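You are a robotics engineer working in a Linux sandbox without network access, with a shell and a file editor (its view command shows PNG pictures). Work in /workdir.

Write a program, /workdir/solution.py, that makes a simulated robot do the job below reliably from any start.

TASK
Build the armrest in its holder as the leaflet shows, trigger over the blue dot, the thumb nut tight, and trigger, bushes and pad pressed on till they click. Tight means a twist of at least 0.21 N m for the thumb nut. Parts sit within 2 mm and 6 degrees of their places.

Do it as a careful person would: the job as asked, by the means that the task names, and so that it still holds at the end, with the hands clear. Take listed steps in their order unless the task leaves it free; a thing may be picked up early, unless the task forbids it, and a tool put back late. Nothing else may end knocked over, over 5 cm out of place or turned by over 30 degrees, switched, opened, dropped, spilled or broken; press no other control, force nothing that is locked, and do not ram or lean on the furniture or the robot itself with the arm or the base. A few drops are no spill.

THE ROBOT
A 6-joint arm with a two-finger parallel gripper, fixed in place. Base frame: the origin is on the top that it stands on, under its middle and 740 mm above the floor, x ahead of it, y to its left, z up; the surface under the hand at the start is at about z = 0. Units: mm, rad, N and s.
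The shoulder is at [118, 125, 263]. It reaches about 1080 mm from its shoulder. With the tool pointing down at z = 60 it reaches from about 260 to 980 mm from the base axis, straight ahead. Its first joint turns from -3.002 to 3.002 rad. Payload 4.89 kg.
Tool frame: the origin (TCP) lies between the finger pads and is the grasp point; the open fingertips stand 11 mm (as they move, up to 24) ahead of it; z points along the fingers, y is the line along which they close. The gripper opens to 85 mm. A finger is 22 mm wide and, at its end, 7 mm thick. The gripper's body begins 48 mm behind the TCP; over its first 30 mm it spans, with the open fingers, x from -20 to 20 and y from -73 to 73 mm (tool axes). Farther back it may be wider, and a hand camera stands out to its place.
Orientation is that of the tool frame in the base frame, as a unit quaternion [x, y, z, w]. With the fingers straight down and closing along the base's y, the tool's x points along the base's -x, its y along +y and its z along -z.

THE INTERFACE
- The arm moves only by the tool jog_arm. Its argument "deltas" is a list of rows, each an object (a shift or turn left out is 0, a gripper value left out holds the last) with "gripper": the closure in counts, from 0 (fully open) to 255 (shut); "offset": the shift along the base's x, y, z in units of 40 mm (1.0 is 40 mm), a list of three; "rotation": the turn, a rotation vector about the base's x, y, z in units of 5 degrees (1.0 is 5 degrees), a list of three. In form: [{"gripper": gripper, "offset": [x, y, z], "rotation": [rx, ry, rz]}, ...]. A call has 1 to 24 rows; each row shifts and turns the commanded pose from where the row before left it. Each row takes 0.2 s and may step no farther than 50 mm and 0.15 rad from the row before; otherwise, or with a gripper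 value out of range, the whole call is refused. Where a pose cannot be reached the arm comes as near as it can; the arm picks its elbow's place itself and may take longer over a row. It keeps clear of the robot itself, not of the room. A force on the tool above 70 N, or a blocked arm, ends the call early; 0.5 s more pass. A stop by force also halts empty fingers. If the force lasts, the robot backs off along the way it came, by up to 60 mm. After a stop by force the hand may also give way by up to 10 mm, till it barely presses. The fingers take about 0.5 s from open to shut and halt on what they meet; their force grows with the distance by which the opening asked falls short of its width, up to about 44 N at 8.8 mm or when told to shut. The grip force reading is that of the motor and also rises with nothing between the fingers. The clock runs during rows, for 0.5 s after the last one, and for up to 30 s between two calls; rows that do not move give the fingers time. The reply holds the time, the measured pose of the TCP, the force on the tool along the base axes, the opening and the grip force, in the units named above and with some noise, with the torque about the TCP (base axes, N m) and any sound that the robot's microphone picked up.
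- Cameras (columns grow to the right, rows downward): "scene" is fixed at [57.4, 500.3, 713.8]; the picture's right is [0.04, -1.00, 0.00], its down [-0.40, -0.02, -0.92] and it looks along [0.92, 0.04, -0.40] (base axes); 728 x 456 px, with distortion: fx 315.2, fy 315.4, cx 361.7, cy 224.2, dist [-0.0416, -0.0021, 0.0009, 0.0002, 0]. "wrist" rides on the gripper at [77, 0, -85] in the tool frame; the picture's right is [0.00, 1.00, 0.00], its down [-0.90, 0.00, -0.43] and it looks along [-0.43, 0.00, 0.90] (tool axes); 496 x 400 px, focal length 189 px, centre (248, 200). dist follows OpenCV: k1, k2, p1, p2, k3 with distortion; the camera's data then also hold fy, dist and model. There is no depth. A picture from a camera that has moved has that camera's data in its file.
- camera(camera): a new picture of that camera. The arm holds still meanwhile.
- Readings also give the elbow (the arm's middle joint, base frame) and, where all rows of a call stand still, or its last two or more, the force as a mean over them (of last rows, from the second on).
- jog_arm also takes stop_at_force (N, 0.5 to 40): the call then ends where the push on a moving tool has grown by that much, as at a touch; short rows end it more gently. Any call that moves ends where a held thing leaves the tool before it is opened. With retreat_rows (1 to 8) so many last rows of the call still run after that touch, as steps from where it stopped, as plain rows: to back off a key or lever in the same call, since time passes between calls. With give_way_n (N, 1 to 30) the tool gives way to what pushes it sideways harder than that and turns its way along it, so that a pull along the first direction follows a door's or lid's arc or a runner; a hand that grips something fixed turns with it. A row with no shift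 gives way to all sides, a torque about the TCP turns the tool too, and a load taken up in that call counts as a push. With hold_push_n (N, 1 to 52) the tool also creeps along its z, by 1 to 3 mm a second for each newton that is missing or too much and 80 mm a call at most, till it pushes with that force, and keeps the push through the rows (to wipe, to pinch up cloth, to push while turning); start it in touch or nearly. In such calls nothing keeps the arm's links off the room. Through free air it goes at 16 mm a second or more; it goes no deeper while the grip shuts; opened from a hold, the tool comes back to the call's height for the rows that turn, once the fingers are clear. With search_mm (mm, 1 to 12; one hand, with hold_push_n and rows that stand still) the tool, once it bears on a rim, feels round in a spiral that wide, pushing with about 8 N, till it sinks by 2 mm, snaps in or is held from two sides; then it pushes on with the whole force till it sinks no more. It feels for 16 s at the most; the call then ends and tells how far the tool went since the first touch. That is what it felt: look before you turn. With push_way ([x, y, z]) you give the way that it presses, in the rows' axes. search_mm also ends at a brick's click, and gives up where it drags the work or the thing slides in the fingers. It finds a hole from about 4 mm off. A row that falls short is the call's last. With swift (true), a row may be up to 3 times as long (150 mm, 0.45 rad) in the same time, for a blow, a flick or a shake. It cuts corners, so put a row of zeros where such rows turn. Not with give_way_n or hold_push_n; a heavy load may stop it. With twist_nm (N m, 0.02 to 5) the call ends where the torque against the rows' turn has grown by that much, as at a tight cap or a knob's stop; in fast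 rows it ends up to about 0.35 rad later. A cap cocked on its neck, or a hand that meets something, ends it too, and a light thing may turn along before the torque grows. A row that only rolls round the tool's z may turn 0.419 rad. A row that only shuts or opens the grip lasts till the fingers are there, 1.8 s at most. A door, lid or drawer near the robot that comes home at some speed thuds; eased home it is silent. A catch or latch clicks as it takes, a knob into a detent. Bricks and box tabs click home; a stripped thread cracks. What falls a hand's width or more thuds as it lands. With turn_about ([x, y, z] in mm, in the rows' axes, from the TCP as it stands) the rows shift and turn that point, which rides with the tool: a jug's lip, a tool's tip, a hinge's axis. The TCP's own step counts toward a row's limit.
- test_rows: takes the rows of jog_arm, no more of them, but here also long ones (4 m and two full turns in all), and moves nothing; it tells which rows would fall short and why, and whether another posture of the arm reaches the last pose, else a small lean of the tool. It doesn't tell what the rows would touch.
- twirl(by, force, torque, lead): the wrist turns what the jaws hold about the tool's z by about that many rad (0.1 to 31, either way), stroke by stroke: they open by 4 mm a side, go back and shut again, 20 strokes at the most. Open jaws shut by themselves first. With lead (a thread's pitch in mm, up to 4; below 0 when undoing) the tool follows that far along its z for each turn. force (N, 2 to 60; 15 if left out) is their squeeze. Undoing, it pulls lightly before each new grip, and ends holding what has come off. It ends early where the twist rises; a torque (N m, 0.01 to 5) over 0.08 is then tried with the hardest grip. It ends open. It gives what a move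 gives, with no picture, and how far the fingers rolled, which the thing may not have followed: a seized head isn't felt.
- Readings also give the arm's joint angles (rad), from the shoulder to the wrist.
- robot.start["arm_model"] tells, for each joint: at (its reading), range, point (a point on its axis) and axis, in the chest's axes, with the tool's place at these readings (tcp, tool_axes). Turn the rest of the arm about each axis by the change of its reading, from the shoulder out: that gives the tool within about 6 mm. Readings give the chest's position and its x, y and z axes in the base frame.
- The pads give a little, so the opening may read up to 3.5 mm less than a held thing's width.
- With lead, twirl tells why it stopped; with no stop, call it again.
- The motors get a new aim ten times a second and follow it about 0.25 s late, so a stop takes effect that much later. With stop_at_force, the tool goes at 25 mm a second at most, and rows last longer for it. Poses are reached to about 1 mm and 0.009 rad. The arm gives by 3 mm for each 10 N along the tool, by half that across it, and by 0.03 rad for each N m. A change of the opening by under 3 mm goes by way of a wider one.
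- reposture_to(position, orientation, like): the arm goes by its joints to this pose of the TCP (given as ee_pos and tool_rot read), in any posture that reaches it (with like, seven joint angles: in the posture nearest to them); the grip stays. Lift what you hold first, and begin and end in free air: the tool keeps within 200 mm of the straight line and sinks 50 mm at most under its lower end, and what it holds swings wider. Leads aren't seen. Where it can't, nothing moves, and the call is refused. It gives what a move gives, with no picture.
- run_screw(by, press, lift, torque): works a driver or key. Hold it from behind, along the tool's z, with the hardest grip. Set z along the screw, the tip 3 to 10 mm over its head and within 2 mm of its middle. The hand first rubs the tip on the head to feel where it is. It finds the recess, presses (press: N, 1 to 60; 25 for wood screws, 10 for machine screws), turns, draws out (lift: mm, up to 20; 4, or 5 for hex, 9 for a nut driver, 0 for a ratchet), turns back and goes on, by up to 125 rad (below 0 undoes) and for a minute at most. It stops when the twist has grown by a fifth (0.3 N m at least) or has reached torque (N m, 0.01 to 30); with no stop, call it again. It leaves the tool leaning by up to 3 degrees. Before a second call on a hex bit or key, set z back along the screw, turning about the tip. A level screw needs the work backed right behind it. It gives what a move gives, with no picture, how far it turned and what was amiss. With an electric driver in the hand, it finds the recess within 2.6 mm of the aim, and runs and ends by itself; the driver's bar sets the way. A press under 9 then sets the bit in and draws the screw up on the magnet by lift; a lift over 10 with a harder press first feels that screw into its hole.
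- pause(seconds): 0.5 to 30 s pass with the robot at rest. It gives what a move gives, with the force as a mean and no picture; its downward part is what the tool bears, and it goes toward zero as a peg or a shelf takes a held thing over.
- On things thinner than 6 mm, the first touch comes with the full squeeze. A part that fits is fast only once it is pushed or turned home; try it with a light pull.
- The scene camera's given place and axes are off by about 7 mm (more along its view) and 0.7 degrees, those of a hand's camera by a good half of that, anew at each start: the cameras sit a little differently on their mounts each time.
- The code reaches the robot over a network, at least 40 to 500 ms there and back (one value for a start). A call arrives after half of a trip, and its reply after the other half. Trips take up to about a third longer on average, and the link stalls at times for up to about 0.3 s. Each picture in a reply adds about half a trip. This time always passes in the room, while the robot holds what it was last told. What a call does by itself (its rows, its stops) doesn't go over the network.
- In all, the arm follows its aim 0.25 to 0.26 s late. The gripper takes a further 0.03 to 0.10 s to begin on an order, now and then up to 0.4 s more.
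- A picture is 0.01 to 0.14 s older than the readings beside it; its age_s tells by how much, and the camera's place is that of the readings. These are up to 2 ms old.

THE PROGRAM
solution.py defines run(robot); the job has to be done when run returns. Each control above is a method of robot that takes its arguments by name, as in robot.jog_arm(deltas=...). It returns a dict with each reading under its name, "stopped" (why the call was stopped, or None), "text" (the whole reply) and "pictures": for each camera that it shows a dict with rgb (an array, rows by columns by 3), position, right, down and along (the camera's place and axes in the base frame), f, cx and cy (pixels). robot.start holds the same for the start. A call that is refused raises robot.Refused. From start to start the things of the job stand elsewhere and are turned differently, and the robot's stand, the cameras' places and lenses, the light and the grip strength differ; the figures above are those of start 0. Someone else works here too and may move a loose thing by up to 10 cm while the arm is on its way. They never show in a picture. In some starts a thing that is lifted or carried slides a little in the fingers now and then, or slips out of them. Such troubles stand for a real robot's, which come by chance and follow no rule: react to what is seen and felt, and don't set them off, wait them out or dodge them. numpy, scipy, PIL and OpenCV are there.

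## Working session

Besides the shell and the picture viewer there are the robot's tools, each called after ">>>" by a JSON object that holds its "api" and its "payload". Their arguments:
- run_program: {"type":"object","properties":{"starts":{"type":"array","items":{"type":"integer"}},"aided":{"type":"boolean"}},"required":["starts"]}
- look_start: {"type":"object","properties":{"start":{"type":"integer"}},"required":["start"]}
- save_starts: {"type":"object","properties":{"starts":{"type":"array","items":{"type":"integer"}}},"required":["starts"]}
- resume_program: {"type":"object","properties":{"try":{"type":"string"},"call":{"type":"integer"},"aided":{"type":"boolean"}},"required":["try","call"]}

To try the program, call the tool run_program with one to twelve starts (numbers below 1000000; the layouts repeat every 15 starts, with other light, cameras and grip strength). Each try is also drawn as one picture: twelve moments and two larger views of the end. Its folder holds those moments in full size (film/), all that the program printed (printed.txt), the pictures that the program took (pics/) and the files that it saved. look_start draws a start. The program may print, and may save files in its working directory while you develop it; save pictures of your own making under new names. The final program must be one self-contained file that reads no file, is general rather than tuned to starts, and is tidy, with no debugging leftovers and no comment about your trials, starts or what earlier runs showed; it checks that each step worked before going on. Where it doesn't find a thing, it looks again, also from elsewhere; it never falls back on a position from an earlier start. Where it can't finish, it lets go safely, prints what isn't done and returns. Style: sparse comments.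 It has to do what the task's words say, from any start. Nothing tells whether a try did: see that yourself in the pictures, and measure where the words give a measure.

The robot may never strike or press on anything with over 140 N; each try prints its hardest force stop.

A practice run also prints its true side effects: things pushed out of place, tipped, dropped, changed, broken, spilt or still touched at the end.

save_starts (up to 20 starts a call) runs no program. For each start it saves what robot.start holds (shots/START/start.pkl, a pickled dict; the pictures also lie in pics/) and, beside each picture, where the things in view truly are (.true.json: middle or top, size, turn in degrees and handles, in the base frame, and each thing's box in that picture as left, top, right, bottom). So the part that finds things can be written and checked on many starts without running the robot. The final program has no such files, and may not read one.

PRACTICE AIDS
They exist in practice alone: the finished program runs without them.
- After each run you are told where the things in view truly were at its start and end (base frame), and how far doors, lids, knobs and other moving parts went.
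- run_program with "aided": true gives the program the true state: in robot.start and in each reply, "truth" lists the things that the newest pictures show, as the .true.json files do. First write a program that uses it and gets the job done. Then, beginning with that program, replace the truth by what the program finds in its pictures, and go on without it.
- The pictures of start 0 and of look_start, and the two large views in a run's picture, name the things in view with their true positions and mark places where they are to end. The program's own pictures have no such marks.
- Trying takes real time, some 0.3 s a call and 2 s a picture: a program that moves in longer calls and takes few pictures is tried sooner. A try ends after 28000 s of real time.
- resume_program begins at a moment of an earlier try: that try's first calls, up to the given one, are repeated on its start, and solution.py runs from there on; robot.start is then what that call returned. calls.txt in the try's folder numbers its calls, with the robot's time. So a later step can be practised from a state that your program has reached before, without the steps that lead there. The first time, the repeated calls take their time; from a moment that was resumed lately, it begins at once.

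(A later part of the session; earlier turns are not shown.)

>>> {"api": "run_program", "payload": {"starts": [132,140,141,142,143,144,145,146,147,148,149,150]}}

```text
start 132: the program ran to its end; ended at 1337 s after 528 calls; force stops 0; side effects: none; picture: runs/039_start132/film.png
truly, at the start (base frame, mm): armrest column middle [1097.0, 166.0, 72.0], turned 85.0 degrees; armrest sleeve middle [810.0, 91.0, 56.0], turned 55.0 degrees; ball plunger middle [555.0, -21.0, 20.0], turned -61.0 degrees; glide ring middle [497.0, 172.0, 26.0], turned 178.0 degrees; swivel plate middle [660.0, 268.0, 9.0], turned -60.0 degrees; steel washer middle [674.0, 91.0, 25.0], turned 178.0 degrees; height trigger middle [612.0, 138.0, 34.0], turned -180.0 degrees; pad bush middle [494.0, 296.0, 8.0], turned -73.0 degrees; pad bush middle [505.0, 224.0, 8.0], turned 172.0 degrees; soft arm pad middle [1038.0, 311.0, 21.0], turned -163.0 degrees; small parts board middle [584.0, 89.0, 15.0], turned 178.0 degrees; grease tin middle [370.0, -180.0, 36.0], turned 180.0 degrees; leaflet middle [717.0, -147.0, 133.0], turned -180.0 degrees
truly, at the end (base frame, mm): armrest column middle [810.0, 210.0, 68.0], turned 1.0 degrees; armrest sleeve middle [833.0, 211.0, 113.0], turned -179.0 degrees; soft arm pad middle [810.0, 210.0, 170.0], turned -178.0 degrees; small parts board middle [584.0, 89.0, 15.0], turned 178.0 degrees; sleeve board middle [1066.0, 165.0, 19.0], turned -176.0 degrees; leaflet middle [717.0, -147.0, 133.0], turned -180.0 degrees
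Setback: the arm pad slipped out of the fingers.
Setback: the washer is not where it was.
The armrest is built.

start 140: the program ran to its end; ended at 932 s after 477 calls; force stops 0; side effects: none; picture: runs/039_start140/film.png
truly, at the start (base frame, mm): armrest column middle [480.0, -241.0, 60.0], turned 35.0 degrees; armrest sleeve middle [441.0, -20.0, 68.0], turned 59.0 degrees; ball plunger middle [395.0, -742.0, 20.0], turned 135.0 degrees; ball plunger middle [422.0, -311.0, 8.0], turned 88.0 degrees; glide ring middle [292.0, -727.0, 26.0], turned -85.0 degrees; swivel plate middle [445.0, -492.0, 20.0], turned 95.0 degrees; steel washer middle [351.0, -541.0, 25.0], turned -85.0 degrees; height trigger middle [541.0, -622.0, 22.0], turned 144.0 degrees; thumb nut middle [331.0, -343.0, 14.0], turned 43.0 degrees; pad bush middle [473.0, -723.0, 20.0], turned 173.0 degrees; pad bush middle [202.0, -500.0, 8.0], turned 123.0 degrees; soft arm pad middle [270.0, -184.0, 27.0], turned 103.0 degrees; small parts board middle [364.0, -630.0, 15.0], turned -85.0 degrees
truly, at the end (base frame, mm): armrest sleeve middle [290.0, -316.0, 113.0], turned -91.0 degrees; soft arm pad middle [290.0, -339.0, 170.0], turned 89.0 degrees; small parts board middle [364.0, -630.0, 15.0], turned -85.0 degrees; sleeve board middle [363.0, -100.0, 19.0], turned -90.0 degrees
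The armrest is built.

start 141: the program ran to its end; ended at 919 s after 464 calls; force stops 0; side effects: none; picture: runs/039_start141/film.png
truly, at the start (base frame, mm): armrest column middle [967.0, 56.0, 11.0], turned 17.0 degrees; armrest sleeve middle [1065.0, 170.0, 68.0], turned 148.0 degrees; ball plunger middle [714.0, -19.0, 8.0], turned 103.0 degrees; ball plunger middle [772.0, 290.0, 8.0], turned 159.0 degrees; glide ring middle [473.0, 157.0, 26.0], turned 174.0 degrees; swivel plate middle [677.0, 225.0, 16.0], turned -88.0 degrees; steel washer middle [645.0, 65.0, 25.0], turned 174.0 degrees; height trigger middle [459.0, 250.0, 22.0], turned 10.0 degrees; thumb nut middle [828.0, 2.0, 6.0], turned 13.0 degrees; pad bush middle [807.0, 133.0, 8.0], turned -29.0 degrees; pad bush middle [527.0, 54.0, 20.0], turned -119.0 degrees; soft arm pad middle [1012.0, 414.0, 23.0], turned 66.0 degrees; grease tin middle [370.0, -180.0, 36.0], turned 180.0 degrees; leaflet middle [823.0, -181.0, 133.0], turned 179.0 degrees; small parts board middle [555.0, 69.0, 15.0], turned 174.0 degrees
truly, at the end (base frame, mm): armrest sleeve middle [834.0, 211.0, 113.0], turned -179.0 degrees; soft arm pad middle [810.0, 209.0, 170.0], turned 2.0 degrees; sleeve board middle [1039.0, 265.0, 19.0], turned -168.0 degrees; small parts board middle [555.0, 69.0, 15.0], turned 174.0 degrees; leaflet middle [823.0, -181.0, 133.0], turned 179.0 degrees
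The armrest is built.

start 142: the program ran to its end; ended at 1021 s after 460 calls; force stops 0; side effects: none; picture: runs/039_start142/film.png
truly, at the start (base frame, mm): armrest column middle [819.0, -277.0, 72.0], turned -148.0 degrees; armrest sleeve middle [703.0, -420.0, 56.0], turned 156.0 degrees; ball plunger middle [217.0, -379.0, 20.0], turned -62.0 degrees; ball plunger middle [530.0, -364.0, 8.0], turned 13.0 degrees; glide ring middle [170.0, -260.0, 26.0], turned -180.0 degrees; swivel plate middle [428.0, -398.0, 9.0], turned 108.0 degrees; steel washer middle [350.0, -335.0, 25.0], turned -180.0 degrees; height trigger middle [398.0, -197.0, 22.0], turned 15.0 degrees; thumb nut middle [594.0, -312.0, 6.0], turned 109.0 degrees; pad bush middle [418.0, -256.0, 8.0], turned 164.0 degrees; pad bush middle [314.0, -227.0, 20.0], turned 57.0 degrees; soft arm pad middle [818.0, -118.0, 23.0], turned 46.0 degrees
truly, at the end (base frame, mm): armrest column middle [510.0, -240.0, 68.0], turned -180.0 degrees; armrest sleeve middle [533.0, -240.0, 113.0], turned -180.0 degrees; soft arm pad middle [510.0, -240.0, 170.0], turned -1.0 degrees; sleeve board middle [809.0, -266.0, 19.0], turned -177.0 degrees; small parts board middle [260.0, -340.0, 15.0], turned -180.0 degrees
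The armrest is built.

start 143: the program ran to its end; ended at 996 s after 459 calls; force stops 0; side effects: none; picture: runs/039_start143/film.png
truly, at the start (base frame, mm): armrest column middle [842.0, 360.0, 72.0], turned 50.0 degrees; armrest sleeve middle [880.0, 251.0, 68.0], turned -145.0 degrees; ball plunger middle [364.0, -259.0, 8.0], turned 115.0 degrees; ball plunger middle [587.0, -155.0, 8.0], turned 115.0 degrees; glide ring middle [323.0, -153.0, 26.0], turned -130.0 degrees; swivel plate middle [650.0, 19.0, 9.0], turned -61.0 degrees; steel washer middle [495.0, -63.0, 25.0], turned -130.0 degrees; height trigger middle [277.0, -33.0, 22.0], turned 30.0 degrees; thumb nut middle [406.0, 92.0, 6.0], turned -102.0 degrees; pad bush middle [363.0, -121.0, 23.0], turned -119.0 degrees; pad bush middle [411.0, -283.0, 16.0], turned -7.0 degrees; soft arm pad middle [672.0, 366.0, 21.0], turned 51.0 degrees; sleeve board middle [773.0, 264.0, 19.0], turned -122.0 degrees
truly, at the end (base frame, mm): armrest column middle [530.0, 120.0, 68.0], turned 45.0 degrees; armrest sleeve middle [547.0, 137.0, 113.0], turned -135.0 degrees; soft arm pad middle [531.0, 120.0, 170.0], turned 45.0 degrees; sleeve board middle [773.0, 264.0, 19.0], turned -122.0 degrees; small parts board middle [442.0, -135.0, 15.0], turned -130.0 degrees; leaflet middle [799.0, -150.0, 133.0], turned -133.0 degrees
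The armrest is built.

start 144: the program ran to its end; ended at 905 s after 469 calls; force stops 0; side effects: none; picture: runs/039_start144/film.png
truly, at the start (base frame, mm): armrest column middle [856.0, -43.0, 60.0], turned -119.0 degrees; armrest sleeve middle [1052.0, -147.0, 68.0], turned 137.0 degrees; ball plunger middle [643.0, 117.0, 20.0], turned -17.0 degrees; ball plunger middle [712.0, -19.0, 8.0], turned 14.0 degrees; glide ring middle [473.0, 124.0, 26.0], turned 167.0 degrees; swivel plate middle [437.0, -58.0, 21.0], turned 137.0 degrees; steel washer middle [632.0, 11.0, 25.0], turned 167.0 degrees; height trigger middle [769.0, -22.0, 22.0], turned 165.0 degrees; thumb nut middle [556.0, -24.0, 18.0], turned 69.0 degrees; pad bush middle [862.0, 18.0, 16.0], turned -151.0 degrees; pad bush middle [630.0, -193.0, 8.0], turned -133.0 degrees; soft arm pad middle [1035.0, 149.0, 15.0], turned -166.0 degrees; grease tin middle [370.0, -330.0, 36.0], turned 180.0 degrees; small parts board middle [543.0, 26.0, 15.0], turned 167.0 degrees
truly, at the end (base frame, mm): armrest column middle [810.0, 60.0, 68.0], turned -179.0 degrees; armrest sleeve middle [834.0, 60.0, 113.0], turned -179.0 degrees; swivel plate middle [810.0, 59.0, 157.0], turned -179.0 degrees; soft arm pad middle [810.0, 59.0, 170.0], turned -179.0 degrees; small parts board middle [543.0, 26.0, 15.0], turned 167.0 degrees; sleeve board middle [1044.0, -84.0, 19.0], turned -172.0 degrees; leaflet middle [810.0, -329.0, 133.0], turned 180.0 degrees
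The armrest is built.

start 145: the program ran to its end; ended at 998 s after 529 calls; force stops 0; side effects: none; picture: runs/039_start145/film.png
truly, at the start (base frame, mm): armrest column middle [1088.0, 96.0, 72.0], turned 7.0 degrees; armrest sleeve middle [856.0, 142.0, 56.0], turned 4.0 degrees; ball plunger middle [725.0, -125.0, 8.0], turned -13.0 degrees; glide ring middle [468.0, 7.0, 26.0], turned -177.0 degrees; swivel plate middle [877.0, -75.0, 9.0], turned -96.0 degrees; steel washer middle [652.0, -58.0, 25.0], turned -177.0 degrees; height trigger middle [430.0, -78.0, 22.0], turned 170.0 degrees; thumb nut middle [754.0, 7.0, 11.0], turned -96.0 degrees; pad bush middle [394.0, -23.0, 8.0], turned 165.0 degrees; pad bush middle [621.0, 115.0, 8.0], turned -154.0 degrees; soft arm pad middle [1031.0, 225.0, 24.0], turned 101.0 degrees; grease tin middle [370.0, -330.0, 36.0], turned 180.0 degrees; small parts board middle [563.0, -68.0, 15.0], turned -177.0 degrees
truly, at the end (base frame, mm): armrest column middle [810.0, 60.0, 68.0], turned 0.0 degrees; armrest sleeve middle [833.0, 60.0, 113.0], turned -180.0 degrees; swivel plate middle [809.0, 59.0, 157.0], turned -179.0 degrees; soft arm pad middle [809.0, 59.0, 170.0], turned -179.0 degrees; small parts board middle [563.0, -68.0, 15.0], turned -177.0 degrees; sleeve board middle [1084.0, 92.0, 19.0], turned -170.0 degrees; leaflet middle [785.0, -325.0, 133.0], turned 177.0 degrees
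The armrest is built.

start 146: the program ran to its end; ended at 1024 s after 508 calls; force stops 0; side effects: none; picture: runs/039_start146/film.png
truly, at the start (base frame, mm): armrest column middle [420.0, 49.0, 72.0], turned 140.0 degrees; armrest sleeve middle [451.0, -192.0, 56.0], turned 54.0 degrees; ball plunger middle [220.0, -475.0, 8.0], turned 88.0 degrees; ball plunger middle [458.0, -687.0, 20.0], turned -52.0 degrees; glide ring middle [327.0, -663.0, 26.0], turned -89.0 degrees; swivel plate middle [513.0, -475.0, 21.0], turned 120.0 degrees; steel washer middle [398.0, -481.0, 25.0], turned -89.0 degrees; height trigger middle [362.0, -329.0, 22.0], turned -16.0 degrees; thumb nut middle [417.0, -737.0, 6.0], turned -152.0 degrees; pad bush middle [283.0, -626.0, 15.0], turned -16.0 degrees; pad bush middle [294.0, -401.0, 16.0], turned -53.0 degrees; soft arm pad middle [312.0, 42.0, 27.0], turned -86.0 degrees; small parts board middle [405.0, -571.0, 15.0], turned -89.0 degrees
truly, at the end (base frame, mm): armrest sleeve middle [291.0, -317.0, 113.0], turned -91.0 degrees; soft arm pad middle [291.0, -340.0, 170.0], turned 89.0 degrees; small parts board middle [405.0, -571.0, 15.0], turned -89.0 degrees
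The armrest is built.

start 147: the program ran to its end; ended at 955 s after 469 calls; force stops 0; side effects: none; picture: runs/039_start147/film.png
truly, at the start (base frame, mm): armrest column middle [1097.0, 166.0, 72.0], turned 85.0 degrees; armrest sleeve middle [810.0, 91.0, 56.0], turned 55.0 degrees; ball plunger middle [555.0, -21.0, 20.0], turned -61.0 degrees; glide ring middle [497.0, 172.0, 26.0], turned 178.0 degrees; swivel plate middle [660.0, 268.0, 9.0], turned -60.0 degrees; steel washer middle [674.0, 91.0, 25.0], turned 178.0 degrees; height trigger middle [612.0, 138.0, 34.0], turned -180.0 degrees; pad bush middle [494.0, 296.0, 8.0], turned -73.0 degrees; pad bush middle [505.0, 224.0, 8.0], turned 172.0 degrees; soft arm pad middle [1038.0, 311.0, 21.0], turned -163.0 degrees; small parts board middle [584.0, 89.0, 15.0], turned 178.0 degrees; grease tin middle [370.0, -180.0, 36.0], turned 180.0 degrees; leaflet middle [717.0, -147.0, 133.0], turned -180.0 degrees
truly, at the end (base frame, mm): armrest column middle [810.0, 210.0, 68.0], turned 0.0 degrees; armrest sleeve middle [833.0, 210.0, 113.0], turned -179.0 degrees; swivel plate middle [809.0, 210.0, 157.0], turned 0.0 degrees; soft arm pad middle [809.0, 210.0, 170.0], turned -180.0 degrees; small parts board middle [584.0, 89.0, 15.0], turned 178.0 degrees; sleeve board middle [1066.0, 165.0, 19.0], turned -176.0 degrees; leaflet middle [717.0, -147.0, 133.0], turned -180.0 degrees
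The armrest is built.

start 148: the program ran to its end; ended at 1095 s after 517 calls; force stops 0; side effects: none; picture: runs/039_start148/film.png
truly, at the start (base frame, mm): armrest column middle [803.0, 78.0, 60.0], turned -130.0 degrees; ball plunger middle [547.0, 75.0, 20.0], turned 171.0 degrees; ball plunger middle [626.0, 79.0, 20.0], turned -110.0 degrees; glide ring middle [499.0, 214.0, 26.0], turned 175.0 degrees; swivel plate middle [911.0, 49.0, 9.0], turned 83.0 degrees; steel washer middle [672.0, 124.0, 25.0], turned 175.0 degrees; height trigger middle [450.0, 231.0, 22.0], turned 37.0 degrees; thumb nut middle [910.0, 212.0, 12.0], turned -33.0 degrees; pad bush middle [734.0, 180.0, 8.0], turned -121.0 degrees; pad bush middle [576.0, 263.0, 8.0], turned -104.0 degrees; soft arm pad middle [811.0, 331.0, 19.0], turned -178.0 degrees
truly, at the end (base frame, mm): armrest column middle [860.0, 260.0, 68.0], turned 179.0 degrees; armrest sleeve middle [883.0, 260.0, 113.0], turned 179.0 degrees; swivel plate middle [860.0, 260.0, 157.0], turned 178.0 degrees; soft arm pad middle [860.0, 260.0, 170.0], turned 178.0 degrees; sleeve board middle [1122.0, 214.0, 19.0], turned -180.0 degrees; small parts board middle [582.0, 127.0, 15.0], turned 175.0 degrees; leaflet middle [860.0, -129.0, 133.0], turned 180.0 degrees
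Setback: the arm pad slipped out of the fingers.
The armrest is built.

start 149: the program ran to its end; ended at 999 s after 508 calls; force stops 0; side effects: none; picture: runs/039_start149/film.png
truly, at the start (base frame, mm): armrest column middle [1120.0, 115.0, 72.0], turned 75.0 degrees; armrest sleeve middle [1098.0, -95.0, 68.0], turned 95.0 degrees; ball plunger middle [730.0, 123.0, 8.0], turned 81.0 degrees; ball plunger middle [814.0, -22.0, 8.0], turned 4.0 degrees; glide ring middle [446.0, 56.0, 26.0], turned 179.0 degrees; swivel plate middle [532.0, -101.0, 33.0], turned 179.0 degrees; steel washer middle [624.0, -24.0, 25.0], turned 179.0 degrees; height trigger middle [888.0, -77.0, 22.0], turned -151.0 degrees; thumb nut middle [508.0, -175.0, 6.0], turned 162.0 degrees; pad bush middle [578.0, 137.0, 8.0], turned -136.0 degrees; pad bush middle [577.0, -161.0, 8.0], turned 18.0 degrees; soft arm pad middle [1005.0, 125.0, 26.0], turned -114.0 degrees; small parts board middle [534.0, -26.0, 15.0], turned 179.0 degrees; grease tin middle [370.0, -330.0, 36.0], turned 180.0 degrees; leaflet middle [685.0, -310.0, 133.0], turned -179.0 degrees
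truly, at the end (base frame, mm): armrest column middle [810.0, 60.0, 68.0], turned 0.0 degrees; armrest sleeve middle [833.0, 60.0, 113.0], turned 180.0 degrees; soft arm pad middle [809.0, 60.0, 170.0], turned 179.0 degrees; sleeve board middle [1070.0, 10.0, 19.0], turned -179.0 degrees; small parts board middle [534.0, -27.0, 15.0], turned 178.0 degrees; leaflet middle [685.0, -310.0, 133.0], turned -179.0 degrees
Setback: there is no clear way for the arm.
Setback: the thumb nut is not where it was.
The armrest is built.

start 150: the program ran to its end; ended at 1818 s after 848 calls; force stops 1, the hardest at 70 N; side effects: none; picture: runs/039_start150/film.png
truly, at the start (base frame, mm): armrest column middle [901.0, -75.0, 60.0], turned 26.0 degrees; armrest sleeve middle [1112.0, 74.0, 68.0], turned -68.0 degrees; ball plunger middle [732.0, 157.0, 8.0], turned 80.0 degrees; ball plunger middle [724.0, 32.0, 20.0], turned -9.0 degrees; glide ring middle [504.0, 111.0, 26.0], turned -176.0 degrees; swivel plate middle [722.0, -80.0, 17.0], turned -176.0 degrees; steel washer middle [689.0, 49.0, 25.0], turned -176.0 degrees; height trigger middle [603.0, 164.0, 22.0], turned -91.0 degrees; thumb nut middle [731.0, 216.0, 13.0], turned -147.0 degrees; pad bush middle [498.0, -84.0, 20.0], turned -13.0 degrees; pad bush middle [687.0, 221.0, 8.0], turned 150.0 degrees; soft arm pad middle [909.0, 195.0, 24.0], turned -75.0 degrees
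truly, at the end (base frame, mm): armrest column middle [810.0, 160.0, 68.0], turned 0.0 degrees; armrest sleeve middle [834.0, 159.0, 113.0], turned 179.0 degrees; swivel plate middle [810.0, 160.0, 157.0], turned 179.0 degrees; soft arm pad middle [810.0, 160.0, 170.0], turned -1.0 degrees; small parts board middle [600.0, 38.0, 15.0], turned -176.0 degrees; sleeve board middle [1048.0, 109.0, 19.0], turned -175.0 degrees; leaflet middle [788.0, -231.0, 133.0], turned -180.0 degrees
Setback: the thumb nut slipped out of the fingers.
Setback: the arm pad slipped out of the fingers.
Setback: the swivel plate slipped out of the fingers.
Setback: the arm was stopped on its way: stopped in row 1: the held thing left the tool; the commanded pose is now the measured one.
Setback: the fingers missed the swivel plate.
Setback: the thumb nut does not catch.
Setback: the thumb nut slipped out of the fingers.
The armrest is built.
```

```bash
cd /workdir; cmp solution.py runs/039_start150/solution.py && echo same; cp solution.py dev/final_039.py; python3 - <<'E'
import cv2,numpy as np
ims=[]
for n in [132,140,141,142,143,144,145,146,147,148,149,150]:
    im=cv2.imread(f'runs/039_start{n}/film.png')[600:,:]
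    a=cv2.resize(im,(800,250),interpolation=cv2.INTER_AREA); cv2.putText(a,str(n),(5,25),0,0.9,(0,255,255),2); ims.append(a)
cv2.imwrite('v/a.png',np.vstack([np.hstack(ims[i:i+2]) for i in range(0,12,2)]))
E
grep -v "jog_arm$\|camera$" runs/039_start150/calls.txt | head -20; grep -n "#" solution.py | grep -v "# -----" | cut -c1-150
```

```text
same
748 1565.0 s twirl
749 1624.4 s twirl
750 1659.6 s twirl
197:# A part's frame has its origin under its middle and z up, as it is built in. The holder's x
198:# points at the blue dot and the sleeve's x at the trigger's window.
330:PAD.rests[-1][2, 3] -= 2.5  # on its back it sinks into its soft top
333:TWO_FACED = [NUT, BUSH]  # they look alike from both ends, but may catch only one way up
933:# Things whose outline and colour don't tell which way round they stand.
936:# Steel parts that may come to rest on other steel, where only edges tell them apart.
939:# How far a pixel of each of COLOURS speaks for a thing of some material.
2384:# Where a part goes on its base; the height over its seat at which it meets its hole or pin; the height
2385:# from which it may be left to drop; the force that presses it home, if it clicks.
```

View /workdir/v/a.png

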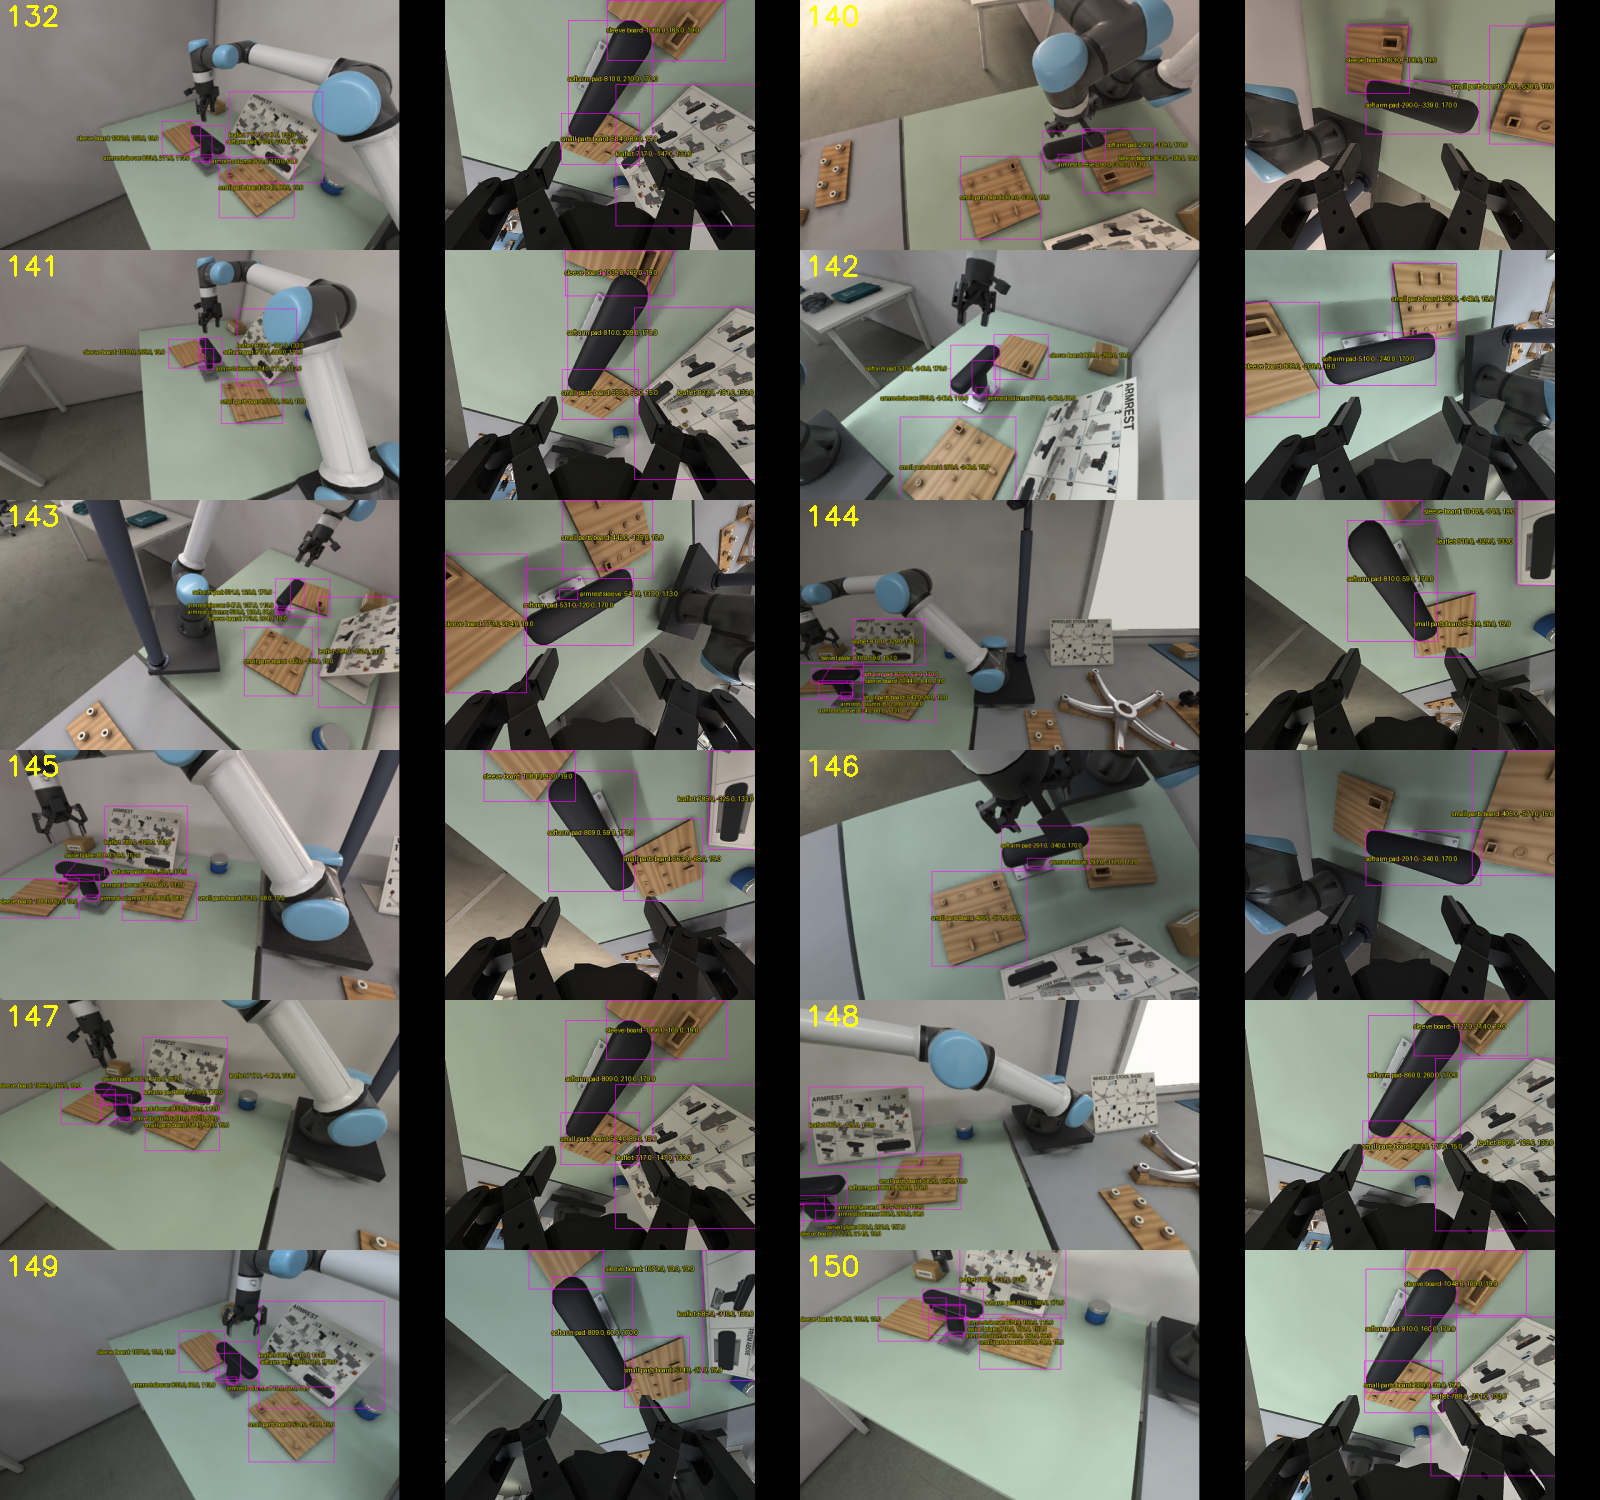

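View /workdir/runs/039_start150/film.png

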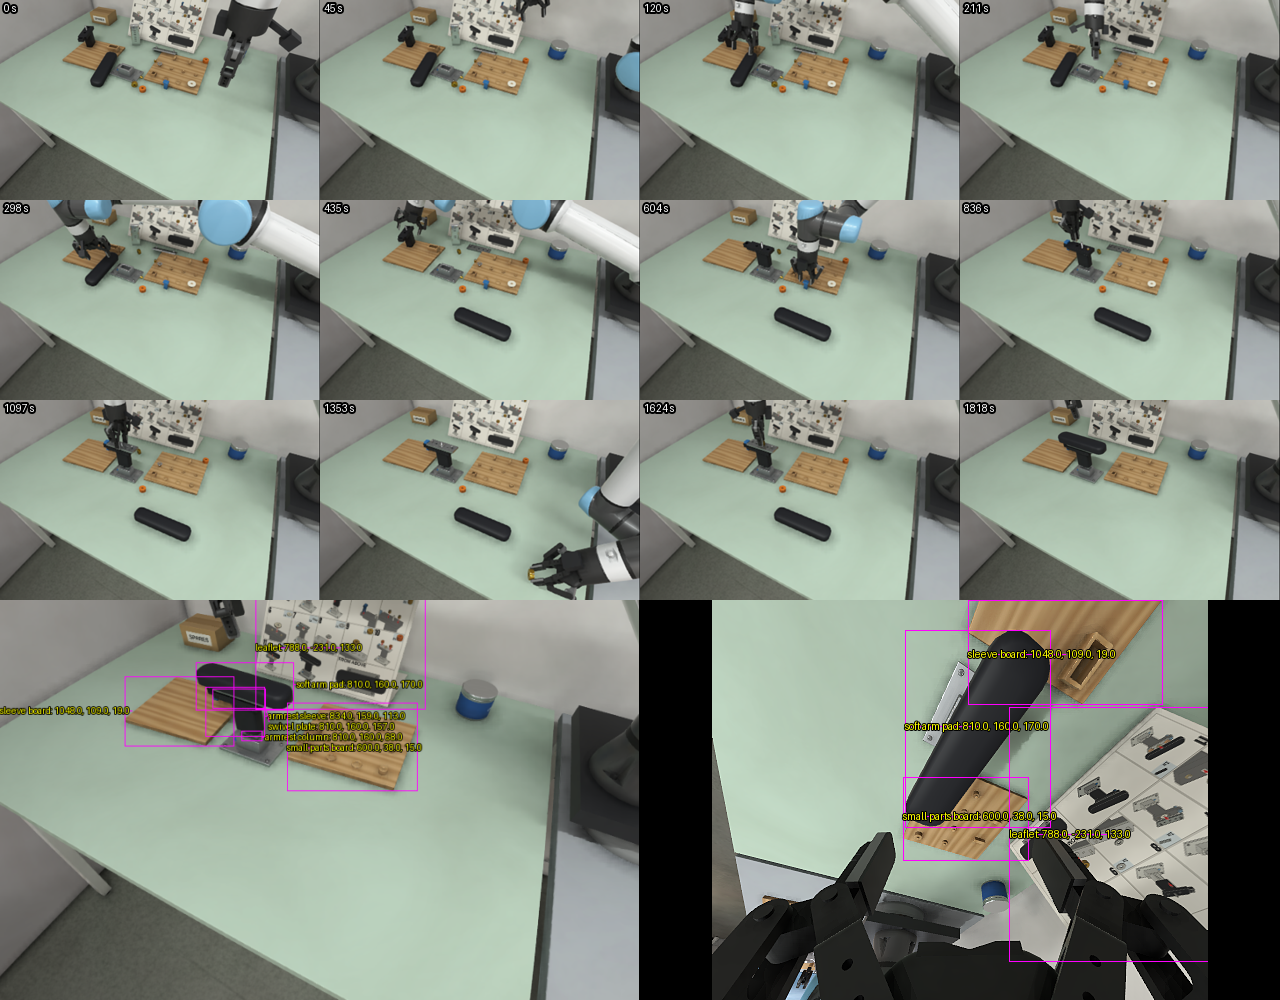

